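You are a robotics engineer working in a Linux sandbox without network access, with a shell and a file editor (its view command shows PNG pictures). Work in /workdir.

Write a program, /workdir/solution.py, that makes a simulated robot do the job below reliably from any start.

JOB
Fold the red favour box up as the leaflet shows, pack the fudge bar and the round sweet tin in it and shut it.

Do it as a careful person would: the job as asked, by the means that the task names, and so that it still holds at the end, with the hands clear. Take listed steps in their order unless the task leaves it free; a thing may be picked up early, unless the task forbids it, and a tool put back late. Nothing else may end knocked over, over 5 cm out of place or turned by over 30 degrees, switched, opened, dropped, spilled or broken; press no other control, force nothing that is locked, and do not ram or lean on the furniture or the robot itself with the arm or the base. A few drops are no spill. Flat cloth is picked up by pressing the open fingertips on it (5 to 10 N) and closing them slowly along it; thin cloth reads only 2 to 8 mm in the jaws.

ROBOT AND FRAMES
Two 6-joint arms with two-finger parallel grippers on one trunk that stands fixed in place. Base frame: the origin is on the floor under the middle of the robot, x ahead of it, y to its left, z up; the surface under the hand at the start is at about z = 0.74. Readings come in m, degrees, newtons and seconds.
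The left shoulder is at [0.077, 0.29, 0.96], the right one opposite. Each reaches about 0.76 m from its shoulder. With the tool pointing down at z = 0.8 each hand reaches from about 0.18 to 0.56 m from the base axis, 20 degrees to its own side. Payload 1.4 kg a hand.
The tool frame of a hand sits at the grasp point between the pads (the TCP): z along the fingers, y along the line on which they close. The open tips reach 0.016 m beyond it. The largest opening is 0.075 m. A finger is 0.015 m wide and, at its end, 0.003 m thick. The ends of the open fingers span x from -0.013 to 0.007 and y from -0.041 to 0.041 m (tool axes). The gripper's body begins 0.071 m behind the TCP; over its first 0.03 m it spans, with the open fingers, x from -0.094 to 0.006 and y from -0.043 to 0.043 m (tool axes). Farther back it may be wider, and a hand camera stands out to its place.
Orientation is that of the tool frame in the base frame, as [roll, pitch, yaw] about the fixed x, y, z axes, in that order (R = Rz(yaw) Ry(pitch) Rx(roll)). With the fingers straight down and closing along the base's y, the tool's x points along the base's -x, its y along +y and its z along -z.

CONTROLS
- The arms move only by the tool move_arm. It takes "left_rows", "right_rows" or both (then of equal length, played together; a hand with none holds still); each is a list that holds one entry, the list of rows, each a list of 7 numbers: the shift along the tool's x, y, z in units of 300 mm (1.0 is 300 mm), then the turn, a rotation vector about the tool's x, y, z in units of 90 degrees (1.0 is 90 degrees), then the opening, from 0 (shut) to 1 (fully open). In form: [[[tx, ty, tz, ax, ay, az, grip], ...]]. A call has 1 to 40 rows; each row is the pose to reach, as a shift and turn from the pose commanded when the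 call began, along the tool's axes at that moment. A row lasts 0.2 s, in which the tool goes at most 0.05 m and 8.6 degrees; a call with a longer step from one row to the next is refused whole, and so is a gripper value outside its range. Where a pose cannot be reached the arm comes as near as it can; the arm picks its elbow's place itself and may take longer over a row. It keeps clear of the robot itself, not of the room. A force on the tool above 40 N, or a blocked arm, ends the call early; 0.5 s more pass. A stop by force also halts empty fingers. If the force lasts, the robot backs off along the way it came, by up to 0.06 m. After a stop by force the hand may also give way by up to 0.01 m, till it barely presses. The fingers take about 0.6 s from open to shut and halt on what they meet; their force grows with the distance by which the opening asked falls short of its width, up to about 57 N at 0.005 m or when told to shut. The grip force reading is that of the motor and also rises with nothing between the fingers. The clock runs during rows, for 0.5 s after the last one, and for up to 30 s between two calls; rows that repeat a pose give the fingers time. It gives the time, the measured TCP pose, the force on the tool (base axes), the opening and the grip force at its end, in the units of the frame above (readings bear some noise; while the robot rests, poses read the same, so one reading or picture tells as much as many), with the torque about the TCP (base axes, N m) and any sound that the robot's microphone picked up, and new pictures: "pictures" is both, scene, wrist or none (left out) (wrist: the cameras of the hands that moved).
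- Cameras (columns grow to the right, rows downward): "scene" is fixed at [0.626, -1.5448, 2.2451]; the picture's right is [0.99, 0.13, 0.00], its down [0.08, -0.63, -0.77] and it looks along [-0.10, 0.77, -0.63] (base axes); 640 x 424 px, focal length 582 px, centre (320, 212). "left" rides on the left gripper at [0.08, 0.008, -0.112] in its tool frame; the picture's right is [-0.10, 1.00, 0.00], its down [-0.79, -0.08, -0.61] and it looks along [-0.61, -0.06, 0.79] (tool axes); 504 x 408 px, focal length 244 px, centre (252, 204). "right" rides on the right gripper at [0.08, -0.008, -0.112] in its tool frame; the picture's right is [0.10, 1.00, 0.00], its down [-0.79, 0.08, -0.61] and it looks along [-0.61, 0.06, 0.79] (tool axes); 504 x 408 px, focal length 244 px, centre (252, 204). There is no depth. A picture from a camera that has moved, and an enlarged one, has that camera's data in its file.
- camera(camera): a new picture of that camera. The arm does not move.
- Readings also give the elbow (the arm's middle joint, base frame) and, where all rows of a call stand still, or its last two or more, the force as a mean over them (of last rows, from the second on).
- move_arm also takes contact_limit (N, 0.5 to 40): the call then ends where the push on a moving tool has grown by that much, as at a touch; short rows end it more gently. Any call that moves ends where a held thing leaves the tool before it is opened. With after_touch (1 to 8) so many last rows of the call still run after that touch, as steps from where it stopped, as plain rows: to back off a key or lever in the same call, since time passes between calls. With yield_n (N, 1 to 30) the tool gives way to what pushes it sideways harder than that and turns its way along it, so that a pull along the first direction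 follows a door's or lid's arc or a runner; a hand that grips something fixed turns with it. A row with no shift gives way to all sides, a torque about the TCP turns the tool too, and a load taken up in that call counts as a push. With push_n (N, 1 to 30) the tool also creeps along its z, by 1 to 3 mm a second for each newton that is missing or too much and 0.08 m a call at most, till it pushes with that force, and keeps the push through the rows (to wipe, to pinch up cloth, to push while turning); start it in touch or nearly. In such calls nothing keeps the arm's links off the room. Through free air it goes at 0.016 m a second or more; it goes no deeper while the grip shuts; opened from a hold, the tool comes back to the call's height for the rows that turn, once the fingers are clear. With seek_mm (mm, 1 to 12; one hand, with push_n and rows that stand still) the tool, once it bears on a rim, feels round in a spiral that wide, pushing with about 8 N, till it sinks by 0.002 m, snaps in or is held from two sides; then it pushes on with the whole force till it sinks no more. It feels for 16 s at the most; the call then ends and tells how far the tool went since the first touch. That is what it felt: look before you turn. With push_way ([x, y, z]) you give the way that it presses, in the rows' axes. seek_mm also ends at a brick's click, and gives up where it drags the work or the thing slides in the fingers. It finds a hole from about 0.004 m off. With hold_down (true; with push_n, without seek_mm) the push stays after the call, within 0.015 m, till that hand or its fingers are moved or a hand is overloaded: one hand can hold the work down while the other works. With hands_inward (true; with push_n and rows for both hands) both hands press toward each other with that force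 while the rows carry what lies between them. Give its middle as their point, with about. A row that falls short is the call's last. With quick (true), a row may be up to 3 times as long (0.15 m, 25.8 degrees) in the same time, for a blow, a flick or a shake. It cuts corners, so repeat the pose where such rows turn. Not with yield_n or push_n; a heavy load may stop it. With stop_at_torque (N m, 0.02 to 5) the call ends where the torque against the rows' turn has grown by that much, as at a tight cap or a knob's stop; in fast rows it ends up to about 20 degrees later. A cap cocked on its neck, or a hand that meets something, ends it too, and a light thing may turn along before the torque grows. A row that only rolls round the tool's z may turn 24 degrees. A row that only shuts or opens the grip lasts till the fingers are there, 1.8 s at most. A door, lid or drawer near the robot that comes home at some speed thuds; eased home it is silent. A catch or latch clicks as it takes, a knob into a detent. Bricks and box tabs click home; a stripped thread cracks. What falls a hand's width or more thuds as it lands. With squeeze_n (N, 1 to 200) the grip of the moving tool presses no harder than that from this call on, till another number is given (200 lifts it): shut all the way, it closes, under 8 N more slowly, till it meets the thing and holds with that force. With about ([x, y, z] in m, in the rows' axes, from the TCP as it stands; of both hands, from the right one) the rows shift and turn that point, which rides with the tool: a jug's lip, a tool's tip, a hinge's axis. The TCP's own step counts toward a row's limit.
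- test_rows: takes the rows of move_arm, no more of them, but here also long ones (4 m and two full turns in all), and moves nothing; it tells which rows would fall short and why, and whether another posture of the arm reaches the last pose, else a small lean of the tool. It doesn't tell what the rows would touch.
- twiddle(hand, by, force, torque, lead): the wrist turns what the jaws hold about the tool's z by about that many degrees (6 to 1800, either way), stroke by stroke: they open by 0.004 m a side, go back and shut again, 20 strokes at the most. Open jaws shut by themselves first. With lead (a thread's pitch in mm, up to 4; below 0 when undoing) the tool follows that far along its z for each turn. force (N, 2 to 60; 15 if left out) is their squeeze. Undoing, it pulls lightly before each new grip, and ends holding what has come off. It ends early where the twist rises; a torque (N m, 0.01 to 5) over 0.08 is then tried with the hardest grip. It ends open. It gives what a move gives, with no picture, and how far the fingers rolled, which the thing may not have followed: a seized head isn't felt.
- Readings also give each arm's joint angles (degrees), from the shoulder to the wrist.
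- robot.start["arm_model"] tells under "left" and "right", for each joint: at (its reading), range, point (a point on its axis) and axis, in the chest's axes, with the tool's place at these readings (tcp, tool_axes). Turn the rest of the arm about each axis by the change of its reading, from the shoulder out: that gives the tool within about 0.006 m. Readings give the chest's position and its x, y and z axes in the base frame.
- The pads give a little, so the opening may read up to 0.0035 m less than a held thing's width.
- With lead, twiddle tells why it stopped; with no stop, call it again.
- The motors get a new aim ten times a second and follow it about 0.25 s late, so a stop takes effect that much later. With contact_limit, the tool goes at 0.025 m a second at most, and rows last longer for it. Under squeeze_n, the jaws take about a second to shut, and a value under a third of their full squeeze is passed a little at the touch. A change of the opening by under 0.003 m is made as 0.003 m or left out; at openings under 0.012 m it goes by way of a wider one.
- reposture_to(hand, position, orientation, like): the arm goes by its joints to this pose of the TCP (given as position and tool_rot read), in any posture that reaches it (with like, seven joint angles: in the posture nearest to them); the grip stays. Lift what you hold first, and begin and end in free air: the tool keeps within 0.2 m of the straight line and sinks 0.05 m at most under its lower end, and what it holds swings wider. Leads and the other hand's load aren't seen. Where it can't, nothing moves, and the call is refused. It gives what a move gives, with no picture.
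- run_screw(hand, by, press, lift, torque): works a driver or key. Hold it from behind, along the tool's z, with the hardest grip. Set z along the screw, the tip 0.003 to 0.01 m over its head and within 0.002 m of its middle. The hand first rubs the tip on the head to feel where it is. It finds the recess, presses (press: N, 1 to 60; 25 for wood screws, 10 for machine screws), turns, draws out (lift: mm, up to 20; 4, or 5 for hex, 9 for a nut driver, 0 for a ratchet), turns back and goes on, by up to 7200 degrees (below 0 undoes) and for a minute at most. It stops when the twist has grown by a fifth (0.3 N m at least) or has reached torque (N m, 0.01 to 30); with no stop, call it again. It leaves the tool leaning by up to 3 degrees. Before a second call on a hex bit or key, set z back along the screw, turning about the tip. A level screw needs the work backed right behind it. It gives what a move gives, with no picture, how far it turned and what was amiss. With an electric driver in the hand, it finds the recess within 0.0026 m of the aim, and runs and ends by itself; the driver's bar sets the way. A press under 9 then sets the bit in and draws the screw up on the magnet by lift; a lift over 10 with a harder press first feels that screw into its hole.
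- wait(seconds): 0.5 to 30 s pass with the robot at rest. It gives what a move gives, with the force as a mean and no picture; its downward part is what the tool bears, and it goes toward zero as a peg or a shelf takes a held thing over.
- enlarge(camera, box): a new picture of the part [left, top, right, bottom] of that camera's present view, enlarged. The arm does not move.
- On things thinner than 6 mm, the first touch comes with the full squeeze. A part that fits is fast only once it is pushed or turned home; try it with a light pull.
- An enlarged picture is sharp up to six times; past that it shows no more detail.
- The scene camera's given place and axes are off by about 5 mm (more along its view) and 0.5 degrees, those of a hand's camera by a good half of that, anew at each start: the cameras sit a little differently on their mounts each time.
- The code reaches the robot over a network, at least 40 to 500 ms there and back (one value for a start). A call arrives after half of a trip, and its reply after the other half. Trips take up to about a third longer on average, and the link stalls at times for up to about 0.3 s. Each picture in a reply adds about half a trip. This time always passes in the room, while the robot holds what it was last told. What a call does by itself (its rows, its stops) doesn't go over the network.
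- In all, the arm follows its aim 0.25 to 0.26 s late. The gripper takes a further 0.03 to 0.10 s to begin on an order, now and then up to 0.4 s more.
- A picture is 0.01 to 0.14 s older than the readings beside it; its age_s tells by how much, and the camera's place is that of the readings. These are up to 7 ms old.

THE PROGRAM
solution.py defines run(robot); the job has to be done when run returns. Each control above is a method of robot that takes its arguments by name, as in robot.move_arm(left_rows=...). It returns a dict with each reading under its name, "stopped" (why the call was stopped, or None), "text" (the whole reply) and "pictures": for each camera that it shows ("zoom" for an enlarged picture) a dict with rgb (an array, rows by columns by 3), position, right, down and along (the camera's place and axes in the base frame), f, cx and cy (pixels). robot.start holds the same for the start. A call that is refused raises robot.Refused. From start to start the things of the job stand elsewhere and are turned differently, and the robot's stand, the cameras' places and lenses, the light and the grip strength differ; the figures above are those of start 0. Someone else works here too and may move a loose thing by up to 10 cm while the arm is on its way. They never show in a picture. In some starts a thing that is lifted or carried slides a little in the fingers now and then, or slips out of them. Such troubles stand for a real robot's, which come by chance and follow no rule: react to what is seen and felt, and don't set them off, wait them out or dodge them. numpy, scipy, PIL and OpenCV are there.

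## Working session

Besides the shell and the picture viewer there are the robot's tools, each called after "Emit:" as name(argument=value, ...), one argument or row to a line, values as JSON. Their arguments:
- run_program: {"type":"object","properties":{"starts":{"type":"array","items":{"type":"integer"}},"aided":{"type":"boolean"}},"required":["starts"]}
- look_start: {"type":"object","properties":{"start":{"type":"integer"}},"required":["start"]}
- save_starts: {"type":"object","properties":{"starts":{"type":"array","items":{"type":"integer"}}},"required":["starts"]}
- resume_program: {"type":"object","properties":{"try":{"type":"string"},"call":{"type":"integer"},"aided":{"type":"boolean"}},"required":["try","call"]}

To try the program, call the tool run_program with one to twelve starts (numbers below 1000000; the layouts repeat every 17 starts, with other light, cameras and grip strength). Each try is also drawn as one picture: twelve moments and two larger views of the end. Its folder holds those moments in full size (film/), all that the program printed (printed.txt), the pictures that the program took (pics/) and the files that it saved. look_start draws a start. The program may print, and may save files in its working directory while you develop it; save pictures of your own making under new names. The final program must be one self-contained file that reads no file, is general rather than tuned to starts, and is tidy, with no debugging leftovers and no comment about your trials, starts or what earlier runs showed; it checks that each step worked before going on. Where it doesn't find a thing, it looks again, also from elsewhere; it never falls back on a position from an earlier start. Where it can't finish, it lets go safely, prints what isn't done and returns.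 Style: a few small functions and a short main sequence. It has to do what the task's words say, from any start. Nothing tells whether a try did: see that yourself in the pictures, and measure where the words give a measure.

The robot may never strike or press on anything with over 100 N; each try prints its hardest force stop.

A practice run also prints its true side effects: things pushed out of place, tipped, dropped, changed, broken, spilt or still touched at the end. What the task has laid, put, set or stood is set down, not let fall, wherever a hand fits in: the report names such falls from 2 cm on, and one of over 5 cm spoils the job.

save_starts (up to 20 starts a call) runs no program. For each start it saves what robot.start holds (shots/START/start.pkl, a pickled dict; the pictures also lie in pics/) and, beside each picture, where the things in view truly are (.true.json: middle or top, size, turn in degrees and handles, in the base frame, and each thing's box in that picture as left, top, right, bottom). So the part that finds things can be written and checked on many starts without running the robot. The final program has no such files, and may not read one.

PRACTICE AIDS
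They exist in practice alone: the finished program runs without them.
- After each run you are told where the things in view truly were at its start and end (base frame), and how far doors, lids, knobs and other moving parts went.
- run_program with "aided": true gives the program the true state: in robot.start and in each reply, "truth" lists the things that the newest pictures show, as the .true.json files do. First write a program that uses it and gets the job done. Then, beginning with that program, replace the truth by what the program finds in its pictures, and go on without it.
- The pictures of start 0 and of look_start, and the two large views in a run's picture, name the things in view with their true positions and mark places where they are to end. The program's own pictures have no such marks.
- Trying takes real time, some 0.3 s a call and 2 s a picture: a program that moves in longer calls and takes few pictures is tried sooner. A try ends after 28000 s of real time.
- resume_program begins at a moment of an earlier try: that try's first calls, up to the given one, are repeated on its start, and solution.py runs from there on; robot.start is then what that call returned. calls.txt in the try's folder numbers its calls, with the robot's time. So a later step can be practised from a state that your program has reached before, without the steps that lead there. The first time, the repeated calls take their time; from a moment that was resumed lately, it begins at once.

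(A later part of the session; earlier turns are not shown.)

```bash
cd /workdir/dev && grep -rh "as far as the arm" /workdir/runs/0[0-3]*/{log,printed}.txt | cut -c1-420 | sort | uniq | sort -R | head -3;  grep -rh "left the tool" /workdir/runs/0[0-4]*/log.txt | cut -c1-400 | head -1; grep -rh "commanded" /workdir/runs/0[0-4]*/{log,printed}.txt | grep -o "the commanded.*" | cut -c1-200| sort | uniq -c | sort -rn | head -4; grep -h "^\. .*\(drag\|het_front.* 5[0-9] e\|oop_fr\|carry\)" /workdir/runs/057_start{5,12}/log.txt | cut -c1-110
```

```text
  NOTE 17 left hand out of reach, approached as far as the arm can: row 1 (row 1: joint 4 at its end (1 is at the shoulder); short by 0.021 m and 1.0 degrees)
  NOTE 16 left hand out of reach, approached as far as the arm can: row 1 (row 1: joint 4 at its end (1 is at the shoulder); short by 0.01 m and 4.0 degrees)
  NOTE 22 left hand out of reach, approached as far as the arm can: row 1 (row 1: joint 4 at its end (1 is at the shoulder); short by 0.008 m and 2.0 degrees)
  NOTE 143 stopped in row 2 (right hand): the held thing left the tool; the commanded pose is now the measured one
     12 the commanded pose is now the measured one
      5 the commanded pose now lies on the row's line, as far along as the tool got
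. 51 drag l 79 -30 60 e 0 3 -1 F 2 0 -1 w0.0 [321 190 -27] 
. 59 drag l 81 -30 60 e 2 1 -1 F 0 0 -2 w0.0 [335 181 -25] 
. 67 drag l -77 219 62 e 0 0 1 F -1 1 -1 w0.0 [323 175 -22] 
. 75 drag l 80 -28 61 e 2 -1 0 F 1 0 -2 w0.0 [339 174 -21] 
. 88 het_front l 62 -72 51 e 2 -4 -1 F -3 1 1 w75.0 [340 179 -20] 
. 101 het_front l 62 -71 51 e 2 -3 0 F -1 1 1 w75.0  fw:21 
. 106 oop_front l 56 -96 7 e -4 2 -1 F -1 0 2 w75.0  
. 107 oop_front l 63 -71 43 e 3 6 5 F 1 0 2 w3.4 [342 189 -18] fw:68 
. 111 carry l -59 -64 47 e 6 7 2 F 2 2 2 w3.2 [346 209 -90 z4 t2] fw:77 
. 117 carry l 63 -90 48 e -7 -2 0 F -3 -1 3 w2.7 [331 205 -95 z3 t1] 
. 139 carry l -39 -60 31 e 0 -3 0 F -5 -3 8 w2.1 [334 184 -97] 
. 51 drag l -1 47 61 e -1 1 0 F 0 0 -1 w0.0 [408 216 -77] 
. 59 drag l -1 47 61 e 0 1 -1 F 0 -1 -2 w0.0 [403 214 -77] 
. 72 het_front l 58 -72 50 e -2 -4 -1 F 1 2 -1 w75.1 [403 214 -76] fw:20 
. 85 het_front l 59 -72 50 e -1 -4 -1 F 1 2 0 w75.1 [403 214 -76] fw:33 
. 90 oop_front l 56 -102 8 e -4 -4 0 F 0 0 2 w75.1  
. 91 oop_front l 62 -72 41 e 2 5 2 F 0 0 -1 w2.2 [403 211 -76 z8 t5] fw:68 bw:4 
. 95 carry l 57 -128 43 e 2 4 1 F 2 2 0 w2.2 [362 195 -85 z9 t6] 
. 152 carry r 42 -68 30 e 0 1 0 F 3 -3 0 w2.2 [361 204 -87] bw:63 
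```

```bash
cd /workdir/dev; ls; wc src/*.py; cat src/a_geom.py
```

```text
base.py
bw.py
dbg.py
dry.py
ed.py
exp.py
go.py
harness.py
last.sh
lay.py
ld.py
logs
map.py
mapshow.py
old
pc.py
pl.py
py
rect.py
rm.py
rooms.pkl
sim.py
src
t.py
t2.py
tr.py
two
util.py
v1.py
  240  1431  9966 src/a_geom.py
  268  1779 14412 src/b_vision.py
  258  1442 12726 src/c_motion.py
  132   929  7364 src/d_room.py
  176   939  8370 src/e_rig.py
  212  1368 10589 src/f_handling.py
  328  2056 15740 src/g_folding.py
  101   491  4244 src/h_main.py
 1715 10435 83411 total
"""Fold the red favour box as its leaflet shows, pack the fudge and the tin, and shut it.

Lengths are in metres and angles in degrees. Poses are 4 x 4 matrices. The box frame lies in the
middle of the floor panel, with x to the box's right, y toward the lid and z up.
"""
import re
from contextlib import suppress
from itertools import product
from typing import NamedTuple

import cv2
import numpy as np
from numpy.linalg import inv, norm
from scipy import ndimage
from scipy.spatial.distance import cdist
from scipy.spatial.transform import Rotation

TABLE = 0.74
CARD = 0.0028
TIP = 0.016
JAWS = 0.075
X, Y, Z = np.eye(3)
RANDOM = np.random.default_rng(0)


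class Failed(Exception):
    """A step did not work."""


# ---------------------------------------------------------------- poses

def sin(angle):
    return np.sin(np.radians(angle))


def cos(angle):
    return np.cos(np.radians(angle))


def bearing(y, x):
    return np.degrees(np.arctan2(y, x))


def mm(*lengths):
    return np.array(lengths) / 1000


def unit(v):
    return v / (norm(v, axis=-1, keepdims=True) + 1e-12)


def pose(place=(0, 0, 0), turn=(0, 0, 0)):
    """The pose, or array of poses, with this place and this rotation vector."""
    T = np.zeros((*np.broadcast(place, turn).shape[:-1], 4, 4)) + np.eye(4)
    if np.any(turn):
        T[..., :3, :3] = Rotation.from_rotvec(np.radians(turn)).as_matrix()
    T[..., :3, 3] = place
    return T


def spin(axis, angle):
    """The pose, or array of poses, that turns about this axis."""
    K = np.zeros((4, 4))
    K[:3, :3] = [(0, -axis[2], axis[1]), (axis[2], 0, -axis[0]), (-axis[1], axis[0], 0)]
    return np.eye(4) + np.multiply.outer(sin(angle), K) + np.multiply.outer(1 - cos(angle), K @ K)


def on_table(x, y, yaw):
    """The box's pose, or an array of poses, with its floor on the table."""
    return pose(np.stack([x, y, 0 * x + TABLE + CARD / 2], -1)) @ spin(Z, yaw)


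def turn_of(T):
    return Rotation.from_matrix(T[:3, :3]).as_rotvec(degrees=True)


def apply(T, points):
    """Carry a point, or an array of points, by a pose or by each of an array of poses."""
    shift = T[..., :3, 3] if np.ndim(points) == 1 else T[..., None, :3, 3]
    return np.asarray(points) @ np.swapaxes(T[..., :3, :3], -1, -2) + shift


def blend(A, B, share):
    T = A @ pose(turn=share * turn_of(inv(A) @ B))
    T[:3, 3] += share * (B - A)[:3, 3]
    return T


def hand_at(place, along, camera, point=(0, 0, TIP)):
    """The tool pose that has `point` at `place`, the fingers `along` and the camera on that side."""
    z = unit(np.array(along, float))
    y = unit(np.cross(z, camera))
    T = np.eye(4)
    T[:3, :3] = np.stack([np.cross(y, z), y, z], 1)
    T[:3, 3] = place - T[:3, :3] @ point
    return T


# ---------------------------------------------------------------- the arms' geometry

LINK_SHIFTS = [pose((x, 0, z)) for x, z in ((0, 0), (0.02, 0), (0, 0.264), (-0.06, 0.245), (0, 0.074), (0, 0))]
LINK_AXES = np.array([Z, Y, Y, Y, X, Z])
WRIST = np.array([-0.044, 0, -0.1663])
MASSES = np.array([0, 1.47, 0.98, 0.47, 0.4, 0.7])
CENTRES = np.array([(0, 0, 0), (0, 0, 0.132), (-0.054, 0, 0.122), (0.05, 0, 0.06), (0, 0, 0), (0, 0, 0.07)])
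LOWEST = np.array([-140, -85, 20, -87, -87, -117])
HIGHEST = np.array([140, 115, 173, 87, 87, 117])
FOOT = {"left": np.array([0.06, 0.3, 0.96]), "right": np.array([0.06, -0.3, 0.96])}


def link_poses(hand, joints):
    """The poses of the six joints and of the tool."""
    poses = [pose(FOOT[hand])]
    for shift, axis, angle in zip(LINK_SHIFTS, LINK_AXES, np.moveaxis(joints, -1, 0)):
        poses.append(poses[-1] @ shift @ spin(axis, angle))
    return np.stack(poses[1:] + [poses[-1] @ pose(-WRIST)], -3)


def joint_torques(links, point, force):
    """What a force on this point does about each joint."""
    axes = (links[..., :6, :3, :3] @ LINK_AXES[..., None])[..., 0]
    return (np.cross(point[..., None, :] - links[..., :6, :3, 3], force) * axes).sum(-1)


def joints_for(hand, T):
    """The joint angles that put the tool at T; out of reach the arm is left stretched."""
    x, y, z = np.moveaxis(apply(T, WRIST) - FOOT[hand], -1, 0)
    swing = bearing(y, x)
    R = spin(Z, -swing) @ T
    pitch = (bearing(R[..., 0, 2], R[..., 2, 2]) + 30) % 360 - 30
    lean, roll = bearing(-R[..., 1, 2], np.hypot(R[..., 1, 0], R[..., 1, 1])), bearing(R[..., 1, 0], R[..., 1, 1])
    out, up = np.hypot(x, y) - 0.02 - 0.074 * sin(pitch), z - 0.074 * cos(pitch)
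    upper, fore = 0.264, np.hypot(0.06, 0.245)
    bend = np.degrees(np.arccos(np.clip((out**2 + up**2 - upper**2 - fore**2) / (2 * upper * fore), -1, 1)))
    shoulder = bearing(out, up) - bearing(fore * sin(bend), upper + fore * cos(bend))
    elbow = bend + bearing(0.06, 0.245)
    return np.stack([swing, shoulder, elbow, pitch - shoulder - elbow, lean, roll], -1)


def pose_in_range(hand, joints):
    """The tool's pose at these joint angles, leant back as far as their ranges demand."""
    T = link_poses(hand, joints)[-1]
    for _ in range(5):
        near = link_poses(hand, joints_for(hand, T).clip(LOWEST, HIGHEST))[-1]
        if np.allclose(near, T):
            break
        T[:3, :3] = blend(T, near, 0.5)[:3, :3]
    return near


def true_links(hand, joints, errors):
    """Where the links are at these motor angles, given the errors of the foot, the joints and their sag."""
    links = link_poses(hand, joints)
    centres = (links[..., :6, :3, :3] @ CENTRES[..., None])[..., 0] + links[..., :6, :3, 3]
    load = MASSES @ np.tril(joint_torques(links[..., None, :, :, :], centres, -9.81 * Z))
    links = link_poses(hand, joints + errors[..., 6:12] + errors[..., 12:18] * load)
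    return pose(FOOT[hand] + errors[..., :3], errors[..., 3:6])[..., None, :, :] @ pose(-FOOT[hand]) @ links


def hull_balls():
    """Balls that cover an arm: the link of each, how it moves with the jaws, its centre and its radius."""
    rods = [(1, 0, (0, 0, 150, 42), (0, 0, 264, 42)), (2, 0, (-60, 0, 40, 38), (-60, 0, 245, 38)),
            (3, 0, (-45, 0, 10, 34), (-60, 0, 74, 34)), (4, 0, (0, 0, -10, 33), (0, 0, 55, 33)),
            (6, 0, (0, 0, -112, 13), (60, 0, -112, 13)), (6, 0, (85, -4, -120, 26), (85, 4, -120, 26))]
    rods += [(6, 0, (x, -29, -86, 16), (x, 29, -86, 16)) for x in (-8, -44, -80)]
    finger = [((3.5, 1, 9, 2.3), (3, 3, -10, 3.3)), ((-7, 1, 10, 2.3), (-25, 3, -10, 3.3)),
              ((2, 4, -16, 4), (-3, 10, -45, 9)), ((-30, 4, -16, 4), (-55, 10, -47, 9)),
              ((-9, 3, -10, 3.3), (-28, 10, -45, 9)), ((-4, 10, -60, 10), (-85, 10, -60, 10))]
    rods += [(6, side, *np.multiply(ends, (1, side, 1, 1))) for side in (1, -1) for ends in finger]
    balls = np.array([(link, side, *ball / 1000) for link, side, a, b in rods
                      for ball in np.linspace(a, b, 2 + int(1.1 * norm(np.subtract(a, b)) / (a[3] + b[3])))])
    return balls[:, 0].astype(int), balls[:, 1], balls[:, 2:5], balls[:, 5]


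BALL_LINK, BALL_SIDE, BALL_CENTRE, BALL_RADIUS = hull_balls()
BALL_BERTH = np.where(BALL_LINK < 4, 0.024, 0.009)
BALL_MARGIN = np.where(BALL_SIDE, 0.2 * norm(BALL_CENTRE - TIP * Z, axis=1) - 0.001, 0.02).clip(max=0.02)


def hull(links, width):
    links = links[..., BALL_LINK, :3, :]
    return (links[..., :3] @ (BALL_CENTRE + np.outer(BALL_SIDE * width / 2, Y))[..., None])[..., 0] + links[..., 3]


# ---------------------------------------------------------------- the box's geometry

class Panel(NamedTuple):
    parent: str
    hinge: np.ndarray
    outline: np.ndarray


def cut_panel(parent, at, outward, outline):
    """A panel of the flat blank (mm). Its hinge frame has x along the crease and y out over the panel."""
    y = np.array([*outward, 0.0])
    hinge = pose(mm(*at, 0))
    hinge[:3, :2] = np.stack([np.cross(y, Z), y], 1)
    corners = cv2.convexHull(np.float32(outline))[:, 0] / 1000
    return Panel(parent, hinge, np.c_[corners, np.zeros(len(corners))])


def cut_blank():
    def across(*half):
        return [(side * x, y) for x, y in half for side in (1, -1)]

    panels = {
        "floor": cut_panel(None, (0, 0), (0, 1), across((108.2, -66.5), (108.2, 66.5))),
        "front wall": cut_panel("floor", (0, -66.5), (0, -1), across((106.3, -66.5), (106.3, -131.4))),
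        "back wall": cut_panel("floor", (0, 66.5), (0, 1), across((106.3, 66.5), (106.3, 131.4))),
        "lid": cut_panel("back wall", (0, 131.4), (0, 1), across((97.3, 131.4), (97.3, 260.7))),
        "tuck flap": cut_panel("lid", (0, 260.7), (0, 1), across(
            (92.5, 260.7), (92.5, 298), (89.6, 309), (81.5, 317), (70.5, 320))),
    }
    ear = [(105, 70), (163.5, 70), (167.4, 74), (167.4, 113), (142.6, 126.7), (105, 129.2)]
    wing = [(97, 134.5), (107, 136.2), (115, 140), (124, 146.6), (136, 160.2), (153, 188.6), (153, 235), (97, 254.6)]
    for side, sign in (("right", 1), ("left", -1)):
        for name, parent, at, outline in (
                ("front ear", "front wall", (105, -66.5), [(x, -y) for x, y in ear]),
                ("back ear", "back wall", (105, 66.5), ear),
                ("outer wall", "floor", (108.2, 0), [(108.2, 68), (173.3, 68), (173.3, -68), (108.2, -68)]),
                ("wall top", f"{side} outer wall", (173.3, 0), [(173.3, 63.7), (180.2, 63.7), (180.2, -63.7), (173.3, -63.7)]),
                ("inner wall", f"{side} wall top", (180.2, 0), [(180.2, 63.7), (243.5, 60.6), (243.5, -60.6), (180.2, -63.7)]),
                ("lid wing", "lid", (97, 131.4), wing)):
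            panels[f"{side} {name}"] = cut_panel(parent, (sign * at[0], at[1]), (sign, 0), np.array(outline) * (sign, 1))
    return panels


PANELS = cut_blank()
CREASES = list(PANELS)[1:]


def panel_poses(floor, angles):
    """For each panel, the pose that carries it from the flat blank to where it is."""
    poses = {"floor": floor}
    for name, angle in zip(CREASES, angles):
        parent, hinge, _ = PANELS[name]
        poses[name] = poses[parent] @ hinge @ spin(X, angle) @ inv(hinge)
    return poses
```

```bash
cd /workdir/dev; cat src/c_motion.py
```

```text
# ---------------------------------------------------------------- moving the arms

STIFFNESS = np.array([400, 400, 400, 22, 15, 15])
SLACK = np.array([0.05, 0.25, 0.2, 0.5, 0.55, 0.5])
JOINT_MARGIN = np.array([20, 20, 20, 20, 35, 15])
IMPOSSIBLE = 1e4
ATTITUDES = np.array([spin(Z, side) @ spin(Y, 180 - tilt) @ spin(Z, roll + side) for tilt in range(0, 100, 12)
                      for side in np.arange(0, 360, 360 / max(1, round(30 * sin(tilt)))) for roll in range(0, 360, 20)])


class Step(NamedTuple):
    """A pose for the tool, or several to choose from, with the force that a point of the tool is to exert there."""

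    pose: np.ndarray
    jaws: float = 0
    force: np.ndarray = np.zeros(3)
    point: np.ndarray = TIP * Z
    panels: dict = None
    touching: bool = False
    holding: bool = False


def tips_at(place, attitudes=ATTITUDES):
    """Tool poses that have the fingertips' middle at this place."""
    return pose(place) @ attitudes @ pose(-TIP * Z)


def closing_along(axis, tolerance=0):
    """The attitudes in which the jaws close along this axis."""
    if tolerance:
        return ATTITUDES[abs(ATTITUDES[:, :3, 1] @ axis) > cos(tolerance)]
    along = np.cross(axis, Z + 0.01 * X)
    return np.concatenate([hand_at((0, 0, 0), along, np.cross(way, along), (0, 0, 0)) @ spin(Y, np.arange(0, 360, 4))
                           for way in (axis, -axis)])


def distance_to_panel(name, T, points):
    points = apply(inv(T), points)
    return np.hypot(beside(name, points).clip(0), points[:, 2]) - CARD / 2


class Arm:
    """One arm. It takes true tool poses and allows for its errors, its joints' friction and their softness."""

    def __init__(self, rig, hand):
        self.rig, self.hand = rig, hand
        self.side = 1 if hand == "right" else -1
        self.jaws, self.has_box, self.load = self.width, False, None
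        self.restart()

    def restart(self):
        self.command, self.aim = self.reading(), self.joints
        self.slack, self.preload = np.zeros(6), np.zeros(6)

    def synchronise(self):
        """Tell the robot the present pose outright, so that rows count from a known command."""
        self.rig.call("reposture_to", hand=self.hand, position=self.reading()[:3, 3].tolist(),
                      orientation=list(self.rig.readings[self.hand + "_tool_rot"]))
        self.restart()

    def reading(self):
        readings = self.rig.readings
        turn = Rotation.from_euler("xyz", readings[self.hand + "_tool_rot"], degrees=True)
        return pose(readings[self.hand + "_position"], turn.as_rotvec(degrees=True))

    @property
    def other(self):
        return self.rig.right if self is self.rig.left else self.rig.left

    @property
    def width(self):
        return self.rig.readings[self.hand + "_gripper_width"]

    @property
    def joints(self):
        return joints_for(self.hand, self.reading())

    def links(self, joints):
        return self.rig.tracker.links(self.hand, joints)

    @property
    def tool(self):
        return self.links(self.joints)[-1]

    @property
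    def goal(self):
        return self.links(self.aim)[-1]

    def solve(self, T):
        """The motor angles at which the tool is truly at T."""
        joints = joints_for(self.hand, T)
        for _ in range(4):
            offset = inv(self.links(joints)[..., -1, :, :]) @ link_poses(self.hand, joints)[..., -1, :, :]
            joints = joints_for(self.hand, T @ offset)
        return joints

    def move(self, *steps, pace=0.02, **options):
        """Go through these steps in straight lines."""
        rows, before = [], self.goal
        for step in steps:
            start, end = self.solve(np.array([before, step.pose]))
            preload = np.degrees(joint_torques(link_poses(self.hand, end), apply(step.pose, step.point), step.force) / STIFFNESS)
            way = max(norm((step.pose - before)[:3, 3]), 0.003 * abs(end - start).max())
            for share in np.linspace(0, 1, 2 + int(way / pace))[1:]:
                rows.append((self.solve(blend(before, step.pose, share)), self.preload + share * (preload - self.preload),
                             self.jaws + share * (step.jaws - self.jaws)))
            before, self.preload, self.jaws = step.pose, preload, step.jaws
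        self.follow(rows, **options)

    def trim(self):
        """Make up for what the joints fell short of their aim."""
        miss = self.aim - self.joints
        self.preload = self.preload + miss
        self.slack = np.clip(self.slack + 2 * miss, -SLACK, SLACK)
        self.follow([(self.aim, self.preload, self.jaws)])

    def follow(self, rows, **options):
        """Run rows of joint angles, joint preload and jaw width."""
        steps = [(self.command, 0)]
        for joints, preload, width in rows:
            self.slack, self.aim = np.clip(self.slack + 4 * (joints - self.aim), -SLACK, SLACK), joints
            A, B = steps[-1][0], pose_in_range(self.hand, joints + self.slack + preload)
            parts = 1 + int(max(norm((B - A)[:3, 3]) / 0.048, norm(turn_of(inv(A) @ B)) / 8.3))
            steps += [(blend(A, B, (i + 1) / parts), width) for i in range(parts)]
        del steps[0]
        while steps:
            rows = [np.r_[D[:3, 3] / 0.3, turn_of(D) / 90, np.clip(width / JAWS, 0, 1)].tolist()
                    for T, width in steps[:40] for D in [inv(self.command) @ T]]
            reply = self.rig.call("move_arm", **{self.hand + "_rows": [rows]}, **options)
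            lost = re.search(r"row (\d+).*left the tool", reply["text"])
            if self.load and (lost or abs(self.width - SIZES[self.load][1]) > 0.007):
                self.lose_load()
            if lost:
                self.command, steps = self.reading(), steps[min(int(lost[1]), len(steps) - 1):]
            elif reply["stopped"] or "approached as far" in reply["text"]:
                self.restart()
                raise Failed(f"the {self.hand} hand was stopped on its way")
            else:
                self.command, steps = steps[len(rows) - 1][0], steps[len(rows):]

    def lose_load(self):
        name, self.load = self.load, None
        self.restart()
        self.rig.room.things[name] = pose((*self.tool[:2, 3], TABLE + SIZES[name][2]))
        raise Failed(f"the {name} is not in the hand")

    def gaps(self, links, width, panels):
        """How far each ball of this arm is from the card, and from the other arm and the room."""
        big = BALL_RADIUS > 0.005
        others = hull(self.other.links(self.other.joints), self.other.width)[big]
        balls = hull(links, self.width if self.load else width).reshape(-1, 3)
        card = [distance_to_panel(name, T, balls) for name, T in (panels or self.rig.panels()).items()]
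        hard = [(cdist(balls, others) - (BALL_RADIUS + BALL_BERTH)[big]).min(1) - np.resize(BALL_BERTH, len(balls)),
                balls[:, 2] - TABLE, self.rig.room.gap(balls)]
        return np.reshape([np.min(card, 0), np.min(hard, 0)], (2, -1, len(BALL_RADIUS))) - BALL_RADIUS

    def strain(self, step):
        """The joint angles for each pose of a step, and its costs: in the joints, near card and near hard things."""
        poses = (pose(-0.003 * unit(step.force) * (not step.holding)) @ step.pose).reshape(-1, 4, 4)
        joints = joints_for(self.hand, poses)
        links = link_poses(self.hand, joints)
        give = np.degrees(joint_torques(links, apply(poses, step.point), step.force) / STIFFNESS)
        motors = joints + give - self.rig.tracker.state[ERRORS[self.hand]][6:12]
        play = (np.minimum(motors - LOWEST, HIGHEST - motors) / JOINT_MARGIN).min(1)
        costs = np.zeros((3, len(joints)))
        costs[0] = np.where(play > 0, 60 * (1 - play).clip(0)**4 + (give**2).sum(1) / 30, IMPOSSIBLE)
        gaps = self.gaps(links[play > 0], max(step.jaws, CARD), step.panels)
        gaps[0] += step.touching * abs(BALL_SIDE) * BALL_MARGIN
        costs[1:, play > 0] = [[30], [300]] * ((BALL_MARGIN - gaps) / (BALL_MARGIN + 0.002)).max(2).clip(0)**4
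        costs[1, play > 0] += 600 * (gaps[0].min(1) < -0.002)
        return joints, costs

    def plan(self, *steps):
        """These steps with one pose of each, chosen so that the arm is at ease all the way and turns little."""
        total, before, trail = np.zeros(1), self.aim[None], []
        for step in steps:
            joints, costs = self.strain(step)
            good = np.flatnonzero(costs.sum(0) < IMPOSSIBLE)
            turn = cdist(joints[good], before, "sqeuclidean") / (25 if trail else 150)**2
            ways = total + turn + turn**2 / 2
            if step.holding and trail:
                ways[good[:, None] != trail[-1][1]] = np.inf
            total, before = ways.min(1) + costs.sum(0)[good], joints[good]
            if not (total < IMPOSSIBLE).any():
                raise Failed(f"the {self.hand} hand cannot reach its work")
            trail.append((step, good, ways.argmin(1)))
        best, chosen = total.argmin(), []
        for step, good, source in reversed(trail):
            chosen.insert(0, step._replace(pose=step.pose.reshape(-1, 4, 4)[good[best]]))
            best = source[best]
        return chosen

    def clearance(self, joints, width):
        """How far each ball, swollen at the fingertips by a load, is from anything at each of these motor angles."""
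        return self.gaps(self.links(joints), width, None).min(0) - 0.025 * bool(self.load) * (BALL_RADIUS < 0.003)

    def sweep_of(self, joints, turns):
        """How far the fastest part of the arm goes for these turns of its joints."""
        a, b = (hull(link_poses(self.hand, joints + share * turns), 0) for share in (0, 0.01))
        return 100 * norm(b - a, axis=-1).max(-1)

    def line(self, a, b, spacing):
        return np.linspace(a, b, 2 + int(self.sweep_of((a + b) / 2, b - a) / spacing))[1:]

    def escape(self, joints, width):
        """Small steps that lead from these motor angles away from everything near."""
        way, turn = [joints], np.zeros(6)
        while len(way) < 16:
            turns = turn + RANDOM.normal(0, (0.3, 0.5, 0.7, 1.2, 1.2, 2), (80, 6))
            turns *= 0.008 / self.sweep_of(way[-1], turns)[:, None]
            options = np.r_[way[-1:], np.clip(way[-1] + turns, LOWEST, HIGHEST)]
            room = self.clearance(options, width)
            best = np.exp(-room / 0.006).sum(1).argmin()
            if best == 0 or room[0].min() > 0.03:
                break
            turn = options[best] - way[-1]
            way.append(options[best])
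        return way

    def route(self, a, b, width):
        """A short way through free air between two sets of motor angles."""
        least = min(0.025, self.clearance(np.array([a, b]), width).min() - 0.003)

        def near(joints):
            shift = RANDOM.normal((0, 0, 0.06), 0.07)
            return np.clip(joints_for(self.hand, pose(shift) @ link_poses(self.hand, joints)[-1]), LOWEST, HIGHEST)

        def through(stops, spacing):
            return np.concatenate([self.line(*ends, spacing) for ends in zip([a, *stops], [*stops, b])])

        for count in (1, 60, 600):
            ways = [[]] + [[near(a + RANDOM.random(6) * (b - a))] for _ in range(count)]
            ways += [[near(a), near(b)] for _ in range(count)]
            for stops in sorted(ways[:1] if count == 1 else ways, key=lambda stops: len(through(stops, 0.02))):
                if all(self.clearance(through(stops, spacing), width).min() > least for spacing in (0.08, 0.015)):
                    return through(stops, 0.04)
        raise Failed(f"there is no free way for the {self.hand} hand")

    def travel(self, step):
        """Go to a step's pose through free air."""
        end = self.solve(step.pose)
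        if (end < LOWEST - 1).any() or (end > HIGHEST + 1).any():
            raise Failed(f"the {self.hand} hand cannot reach its place")
        room = self.clearance(np.r_[[self.aim], self.line(self.aim, end, 0.01)], max(self.jaws, step.jaws))
        direct = (room > np.minimum(room[0], room[-1]).clip(0.008, 0.028) - 0.003).all()
        leave, arrive = ([self.aim], [end]) if direct else (self.escape(self.aim, self.jaws), self.escape(end, step.jaws))
        way = [(joints, self.jaws) for joints in leave[::-2][::-1]]
        way += [(joints, step.jaws) for joints in [*self.route(leave[-1], arrive[-1], step.jaws), *arrive[::-2], end]]
        self.jaws, self.preload = step.jaws, np.zeros(6)
        self.follow([(joints, self.preload, width) for joints, width in way])

    def begin(self, *steps):
        """Plan these steps, travel to the first and return the others."""
        first, *others = self.plan(*steps)
        self.travel(first)
        return others
```

```bash
cd /workdir/dev; cat src/e_rig.py src/f_handling.py
```

```text
# ---------------------------------------------------------------- the robot as a whole

SCENE_SIZE = np.array([640, 424])
SIGHT = np.array([0, -sin(19), cos(19)])


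def camera_of(picture):
    axes = Rotation.from_matrix(np.stack([picture["right"], picture["down"], picture["along"]], 1))
    return pose(picture["position"], axes.as_rotvec(degrees=True))


def slot(crease):
    return ANGLES.start + CREASES.index(crease)


class Rig:
    """The robot with its two arms and what it knows of the box and the room."""

    def __init__(self, robot):
        self.robot, self.readings, self.clicks = robot, dict(robot.start), 0
        self.left, self.right = self.arms = Arm(self, "left"), Arm(self, "right")
        mounts = {camera: camera_of(picture) for camera, picture in robot.start["pictures"].items()}
        self.tracker = Tracker(mounts | {arm.hand: inv(arm.reading()) @ mounts[arm.hand] for arm in self.arms})
        self.known, self.bent, self.trusted = dict.fromkeys(CREASES, 0), set(), set()
        self.room, self.scene_focal = Room(), robot.start["pictures"]["scene"]["f"]
        self.expect_box(on_table(0.35, 0, 0))

    def call(self, control, **arguments):
        try:
            reply = getattr(self.robot, control)(**arguments)
        except self.robot.Refused as refusal:
            raise Failed(f"the robot refused a call ({refusal})") from refusal
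        self.readings.update(reply)
        self.clicks += str(reply.get("heard")).count("click")
        return reply

    @property
    def box(self):
        return on_table(*self.tracker.state[SLIDE])

    @property
    def locked(self):
        return {crease for crease, angle in self.known.items() if angle}

    def angle(self, crease):
        return self.tracker.state[slot(crease)]

    def panels(self, angles=None, moved=np.eye(4)):
        """The poses of the panels as they are, or as they would be with some creases at other angles."""
        return panel_poses(moved @ self.box, [(angles or {}).get(crease, self.angle(crease)) for crease in CREASES])

    def hinge(self, crease):
        """The crease's frame: x along it, y over the unfolded panel, z the way that it folds."""
        return self.panels()[PANELS[crease].parent] @ PANELS[crease].hinge

    def expect_box(self, T):
        self.tracker.state[SLIDE] = *T[:2, 3], turn_of(T)[2]

    def expect(self, angles):
        """Note that these creases are being bent and should come to rest near these angles."""
        for crease, angle in angles.items():
            self.known.pop(crease, None)
            self.bent.add(crease)
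            self.tracker.state[slot(crease)] = angle

    def view(self, camera, span=0.32):
        if camera == "scene":
            x, y, z = apply(inv(self.tracker.mounts[camera]) @ self.box, (0, 0.05, 0.06))
            corners = np.array([(x - span, y - 0.75 * span), (x + span, y + 0.75 * span)]) * self.scene_focal / z
            window = (corners + SCENE_SIZE / 2).clip(0, SCENE_SIZE)
            picture = self.call("enlarge", camera=camera, box=window.astype(int).ravel().tolist())["pictures"]["zoom"]
        else:
            picture = self.call("camera", camera=camera)["pictures"][camera]
        view = View(camera, picture, {arm.hand: (arm.joints, arm.width) for arm in self.arms})
        self.tracker.hide_robot(view)
        return view

    def sight(self, name, centre, reach):
        view = self.view("right")
        self.room.locate(name, view, self.tracker.camera(view, self.tracker.state), centre, reach)

    def look(self, span=0.32, ranges=((0.015, 5), (0.14, 45))):
        """Find the box and the angles of its creases anew, and return the views that bear them out."""
        views, tracker = [self.view(camera, span) for camera in ("scene", "left", "right")], self.tracker
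        tracker.reset(SLIDE, (0.015, 0.015, 4))
        tracker.reset(TILT, (0.0004, 0.2, 0.15), (TABLE + CARD / 2, 0, 0))
        for crease in CREASES:
            tracker.reset([slot(crease)], 1 if crease in self.known else 5, self.known.get(crease))
        for arm in self.arms:
            tracker.reset(JITTER[arm.hand], JITTER_SPREAD * (6 if arm.has_box or norm(arm.preload) > 2 else 1), 0)
        for far, turn in ranges:
            guess = tracker.search(views, tracker.state, SLIDE, (far, far, turn), far)
            for view in views[1:]:
                if view.camera not in self.trusted:
                    guess = tracker.search([view], guess, ERRORS[view.camera].start + np.arange(9, 12), 10, 0.06)
            for crease in sorted(self.bent, key=slot):
                guess = tracker.scan(views, guess, crease)
            state, doubt, due, found = tracker.fit(views, guess)
            if found.sum() > 0.5 * due.sum() + 20:
                fitting = [view for view, good in zip(views, found >= 0.4 * due) if good]
                tracker.state, tracker.doubt = (state, doubt) if fitting == views else tracker.fit(fitting, guess)[:2]
                self.trusted |= {view.camera for view, good in zip(views, found > 0.5 * due + 15) if good}
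                self.bent.clear()
                return fitting
        raise Failed("the box is not to be seen")


def watch(arm, place, target, roll=None):
    """Take the open hand to this place, with its camera on the target and, if given, its wrist at this roll, as near as it can."""
    poses = tips_at(place)
    misses = np.degrees(np.arccos(unit(apply(inv(poses @ arm.rig.tracker.mounts[arm.hand]), target)) @ SIGHT))
    if roll is not None:
        misses = np.maximum(misses, 0.8 * abs(joints_for(arm.hand, poses)[:, 5] - roll))
    poses, misses = poses[misses < 50], misses[misses < 50]
    costs = arm.strain(Step(poses, JAWS))[1].sum(0) + misses**2 / 10
    arm.begin(Step(poses[costs < costs.min(initial=IMPOSSIBLE) + 12], JAWS))


def viewpoint(arm, target, side, height):
    """A place this high over the table, short of the target as seen from the arm's foot or from so far to one side."""
    back = spin(Z, side)[:3, :3] @ unit((FOOT[arm.hand] - target) * (1, 1, 0))
    return np.maximum(target + 0.13 * back, (0.27, -1, TABLE + height))


def stand_by(arm, aside=0.24):
    """Take the hand out of the other's way, to where it sees the box."""
    box = arm.rig.box
    watch(arm, (0.3, box[1, 3] - 0.04 - aside * arm.side, 0.98), apply(box, (0, 0.02, 0.04)))


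def approach(arm, *steps):
    """Plan these steps, go to the first, look again, and return them all as they now lie."""
    rig, before = arm.rig, arm.rig.box
    steps = arm.plan(*steps)
    arm.travel(steps[0])
    rig.look()
    if norm(apply(rig.box, PANELS["floor"].outline) - apply(before, PANELS["floor"].outline), axis=1).max() > 0.012:
        raise Failed("the box has moved")
    return [step._replace(pose=rig.box @ inv(before) @ step.pose) for step in steps]


def locate(rig, name):
    """Find a thing on the table with the right hand's camera: from close by, or else from higher up and other sides."""
    arm, centre = rig.right, rig.room.things.get(name, rig.room.things["board"] @ pose(SIZES[name] * Z))[:3, 3]
    for side, height, reach in ((0, 0.13, 0.1), (0, 0.22, 0.2), (70, 0.2, 0.2), (-70, 0.2, 0.3)):
        with suppress(Failed):
            watch(arm, viewpoint(arm, centre, side, height), centre)
            return rig.sight(name, centre, reach)
    raise Failed(f"the {name} is not to be seen")


def survey(rig):
    """Find the flat box, learn each arm's errors from several views of it, and draw a plan of the table."""
    def look_round(*ranges):
        for view in rig.look(0.7, *ranges):
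            if view.camera in rig.trusted:
                rig.room.add(view, rig.tracker.camera(view, rig.tracker.state), rig.box)

    for arm in rig.arms:
        arm.synchronise()
    look_round([(0.35, 180)])
    for arm in rig.arms:
        stand_by(arm)
    for arm, place, target in ((rig.left, (0.36, 0.1, 1.04), (0.5, 0.15, TABLE)), (rig.right, (0.3, -0.4, 1.02), (0.45, -0.4, TABLE))):
        middle = apply(rig.box, 0.04 * Y)
        for roll in (-55, 0, 55):
            watch(arm, viewpoint(arm, middle, -roll, 0.14), middle, roll)
            look_round()
        watch(arm, place + rig.box[1, 3] * Y, target + rig.box[1, 3] * Y)
        look_round()
        stand_by(arm)
    rig.room.survey(rig.panels())
    for name in reversed(GOODS):
        locate(rig, name)


# ---------------------------------------------------------------- handling card

def rest_after(angle):
    """Where a crease comes to rest once it has been bent this far."""
    return 0.6 * (angle - 22)


def resistance(rig, crease, angle):
    """The torque that it takes to hold a crease at this angle."""
    corners = apply(inv(PANELS[crease].hinge), PANELS[crease].outline)
    length = np.ptp(corners[abs(corners[:, 1]) < 1e-4, 0])
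    return 4.5 * length * np.radians(np.clip(angle - rig.angle(crease) + 4, 0, 20))


def pushing(rig, panel, at, angles=None, push=0, off=0):
    """The shut fingertips on, or `off` mm from, a panel's outer face, at this place of the flat blank (mm)."""
    panels = rig.panels(angles)
    return Step(tips_at(apply(panels[panel], mm(*at, -1.4 - off))), force=push * panels[panel][:3, 2], panels=panels)


def clamping(rig, panel, at, angles=None, jaws=0, back=0):
    """The jaws round a panel, with the tips at this place of the flat blank (mm) or drawn back from it."""
    panels = rig.panels(angles)
    poses = panels[panel] @ tips_at(mm(*at, 0), closing_along(Z)) @ pose(-back * Z)
    return Step(poses, jaws, panels=panels, touching=True, holding=True)


def one_finger(place, toward, jaws, force, panels, tolerance=0):
    """One fingertip of the open jaws at this place and the other one in this direction."""
    attitudes = closing_along(toward, tolerance)
    poses = tips_at(place, attitudes) @ pose(np.outer(np.sign(attitudes[:, :3, 1] @ toward) * jaws / 2, Y))
    return Step(poses, jaws, force, panels=panels, touching=not tolerance)


def require(rig, crease, least):
    if rig.angle(crease) < least:
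        raise Failed(f"the {crease} is not folded far enough")


def settle(arm):
    """The front wall lies between the pads: move the box and the wall to match."""
    rig = arm.rig
    if not 0.001 < arm.width < 0.005:
        raise Failed(f"the {arm.hand} hand has not got the front wall")
    hinge = rig.hinge("front wall")
    tool = inv(hinge) @ arm.tool
    normal, along = tool[:3, 1] * np.sign(tool[1, 1]), tool[0, 3] * X
    shift = pose(along + (tool[:3, 3] - along) @ normal / normal[1] * Y, bearing(-normal[0], normal[1]) * Z)
    if "front wall" not in rig.known:
        rig.expect_box(hinge @ shift @ pose(-along) @ inv(hinge) @ rig.box)
        rig.tracker.state[slot("front wall")] = 90 + np.degrees(np.arcsin(normal[2]))
    rig.bent.discard("front wall")
    arm.preload, arm.aim, arm.has_box = arm.preload + arm.aim - arm.joints, arm.joints, True


def bend_front(arm, *stops):
    """Turn the held front wall to each of these angles, pressing down with the force given for it."""
    rig, hinge = arm.rig, arm.rig.hinge("front wall")
    grasp = inv(hinge @ spin(X, rig.angle("front wall"))) @ arm.goal
    arm.move(*(Step(hinge @ spin(X, angle) @ grasp, force=-down * Z) for angle, down in stops))
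    rig.tracker.state[slot("front wall")] = stops[-1][0]


def let_go(arm):
    """Open the jaws and draw the hand back along its fingers."""
    if arm.has_box:
        tool, arm.has_box = arm.tool, False
        if "front wall" not in arm.rig.known:
            arm.rig.expect({"front wall": 68})
        arm.move(Step(tool), Step(tool, 0.04), Step(tool @ pose(-0.055 * Z), 0.04))


def hold(arm, angle=82):
    """Have this hand alone hold the box by its own end of the front wall, and that wall, if still free, at this angle."""
    rig = arm.rig
    if not arm.has_box:
        let_go(arm.other)
        stand_by(arm.other)
        rig.look()
        grip = clamping(rig, "front wall", (55 * arm.side, -98), {"front wall": max(rig.angle("front wall"), 72)}, 0.046)
        cameras = bearing(*(grip.pose[:, :3, 0] @ grip.panels["front wall"][:3, :2] * (arm.side, 1)).T)
        grip = grip._replace(pose=grip.pose[abs(cameras - 62) < 7])
        above, grip = approach(arm, grip._replace(pose=grip.pose @ pose(-0.06 * Z)), grip)
        arm.move(above, grip, Step(grip.pose))
        settle(arm)
    bend_front(arm, (rig.known.get("front wall", angle), 12))


def crowding(rig, places, hands=()):
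    """How badly the box, and hands at these points of its frame (mm), would lack room at each x, y and yaw."""
    card = np.concatenate([apply(inv(rig.box) @ T, RIMS[name][0][::3]) for name, T in rig.panels().items()])
    poses = on_table(*places.T)
    gaps = [rig.room.gap(apply(poses, card), 0.017), *(rig.room.gap(apply(poses, mm(hand)), 0.005) for hand in hands)]
    gaps += [rig.room.to_edge[cell_of(apply(poses, 0.8 * PANELS["floor"].outline))]]
    return sum(((0.03 - gap.min(1)).clip(0) / 0.011)**3 for gap in gaps)


def free_place(rig, low, high, *hands):
    """An x, y and yaw for the box, in or near this range, that is close by and has room for hands at these points."""
    here, slack = rig.tracker.state[SLIDE], np.array([0.03, 0.05, 16])
    places = np.r_[[here], RANDOM.uniform(low - slack, high + slack, (5000, 3))]
    costs = crowding(rig, places, hands) + norm((places - places.clip(low, high)) / (0.01, 0.02, 5), axis=1)**2
    return places[(costs + norm((places - here) / (0.1, 0.1, 30), axis=1) + 0.5 * (places != here).any(1)).argmin()]


def box_is_at(rig, place, slack=1):
    return (abs(place - rig.tracker.state[SLIDE]) < np.multiply(slack, (0.008, 0.01, 3))).all()


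def way_to(rig, place):
    """Poses that lead the box to this x, y and yaw past the things round it."""
    here = rig.tracker.state[SLIDE]
    turns = (here + place) / 2 + RANDOM.normal(0, 0.3, (600, 3)) * (1, 1, 250) * norm((place - here) / (1, 1, 250))
    ways = np.r_[np.linspace(here, turns, 6)[1:], np.linspace(turns, place, 6)[1:]]
    strides = norm(np.diff(ways, axis=0) / (0.01, 0.01, 2.5), axis=2)
    costs = sum(stride * (0.1 * stride + crowding(rig, places)) for stride, places in zip(strides, ways))
    return list(on_table(*ways[:, costs.argmin()].T))


def drag(arm, zone):
    """Slide the flat blank into this zone under the fingertips. It follows only in part, and turns like a trailer."""
    rig, place, inertia = arm.rig, free_place(arm.rig, *zone), 0.025
    spots = mm(*[(x, y, 1.4) for x, y in ((0, 55), *product((-70, 70), (-30, 100, 225)), (-150, 0), (150, 0))])
    for _ in range(8):
        if box_is_at(rig, place, 1.3):
            return
        starts, turn = apply(rig.box, spots), place[2] - turn_of(rig.box)[2]
        levers, strokes = starts - starts[0], apply(on_table(*place), spots) - starts
        weights = inertia + norm(levers, axis=1)**2
        turns = np.degrees(np.cross(levers, strokes)[:, 2] / weights)
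        best = (weights * (turn - turns)**2 + 1e4 * (abs(starts[:, 0] - 0.4) - 0.13).clip(0)).argmin()
        start, stroke, ahead = starts[best], strokes[best], unit(strokes[best])
        hands = tips_at(start, ATTITUDES[(ATTITUDES[:, 2, 2] < -cos(25)) & (ATTITUDES[:, :3, :3] @ WRIST @ ahead > 0)])
        _, *steps = approach(arm, Step(pose(0.03 * Z) @ hands),
                             *(Step(pose(shift) @ hands, 0, 7 * ahead - 15 * Z, holding=True) for shift in (0 * Z, stroke + 0.009 * ahead)))
        rig.expect_box(pose(start + stroke, turns[best] * Z) @ pose(-start) @ rig.box)
        arm.move(Step(steps[0].pose), *steps, Step(steps[1].pose), Step(pose(0.06 * Z) @ steps[1].pose), pace=0.012)
        rig.look()
    if not box_is_at(rig, place, 3):
        raise Failed("the box does not follow the hand")


def carry(arm, zone):
    """Take the box by its front wall to a free place in this zone; once its walls are locked, just off the table."""
    rig, place = arm.rig, free_place(arm.rig, *zone)
    lift = pose(0.006 * Z * ("left outer wall" in rig.locked))
    for _ in range(3):
        if not box_is_at(rig, place):
            hold(arm)
            way, grasp = [rig.box, *way_to(rig, place)], inv(rig.box) @ arm.goal
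            arm.move(*(Step(lift @ T @ grasp) for T in way), Step(way[-1] @ grasp))
            rig.expect_box(way[-1])
            settle(arm)
            hold(arm)
            rig.look()
    if not box_is_at(rig, place, 3):
        raise Failed("the box does not follow the hand")


def sweep(arm, crease, at, far):
    """Fold a panel over to this angle with the shut fingertips, and let it spring back."""
    rig, start, rest = arm.rig, arm.rig.angle(crease), rest_after(far)
    lever = apply(inv(PANELS[crease].hinge), mm(*at, 0))[1]
    steps = [pushing(rig, crease, at, {crease: angle}, resistance(rig, crease, angle) / lever)
             for angle in np.linspace(start, far, 2 + int((far - start) / 22))]
    steps += [pushing(rig, crease, at, {crease: (far + rest) / 2}, off=3), pushing(rig, crease, at, {crease: rest}, off=10)]
    steps = approach(arm, pushing(rig, crease, at, off=15), *steps)
    rig.expect({crease: rest})
    arm.move(*steps)
    rig.look()


def twist(arm, crease, at, far):
    """Take a panel in the jaws and turn it about its crease to this angle, which spares the panel that bears it."""
    rig, rest = arm.rig, rest_after(far) + 4
    angles = [*np.linspace(rig.angle(crease), far, 6), (far + rest) / 2, rest]
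    steps = [clamping(rig, crease, at, jaws=0.04, back=back) for back in (0.05, 0)]
    steps += [clamping(rig, crease, at, {crease: angle}) for angle in angles]
    steps += [clamping(rig, crease, at, {crease: rest}, 0.03, back) for back in (0, 0.055)]
    steps = approach(arm, *steps)
    arm.move(*steps[:3])
    if not 0.001 < arm.width < 0.005:
        arm.move(*steps[1::-1])
        raise Failed(f"the {arm.hand} hand has not got the {crease}")
    rig.expect({crease: rest})
    arm.move(*steps[3:])
    rig.look()


def tipping(holder, tilt):
    """The move that tips the box about its edge on the holding hand's side."""
    edge = 245 if holder.rig.angle(f"{holder.hand} outer wall") < 20 else 108
    pivot = holder.rig.box @ pose(mm(holder.side * edge, 0, 0))
    return pose(0.002 * Z) @ pivot @ spin(Y, holder.side * tilt) @ inv(pivot)


def slip_under(arm, steps, tip):
    """Make these steps while the other hand tips the box."""
    level = arm.other.goal
    arm.other.move(Step(tip @ level))
    arm.move(*steps, pace=0.012)
    arm.other.move(Step(level), pace=0.008)


def pin(arm, spots, *states):
    """Press the card down at one of these spots (mm), keeping clear of the panels in each of these states."""
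    poses = np.concatenate([tips_at(apply(arm.rig.box, mm(*spot, 1.4))) for spot in spots])
    steps = [Step(poses, 0, -10 * Z, panels=panels, holding=True) for panels in states]
    down = arm.begin(Step(pose(0.035 * Z) @ poses), *steps)[0].pose
    arm.move(Step(down), Step(down, 0, -22 * Z))
```

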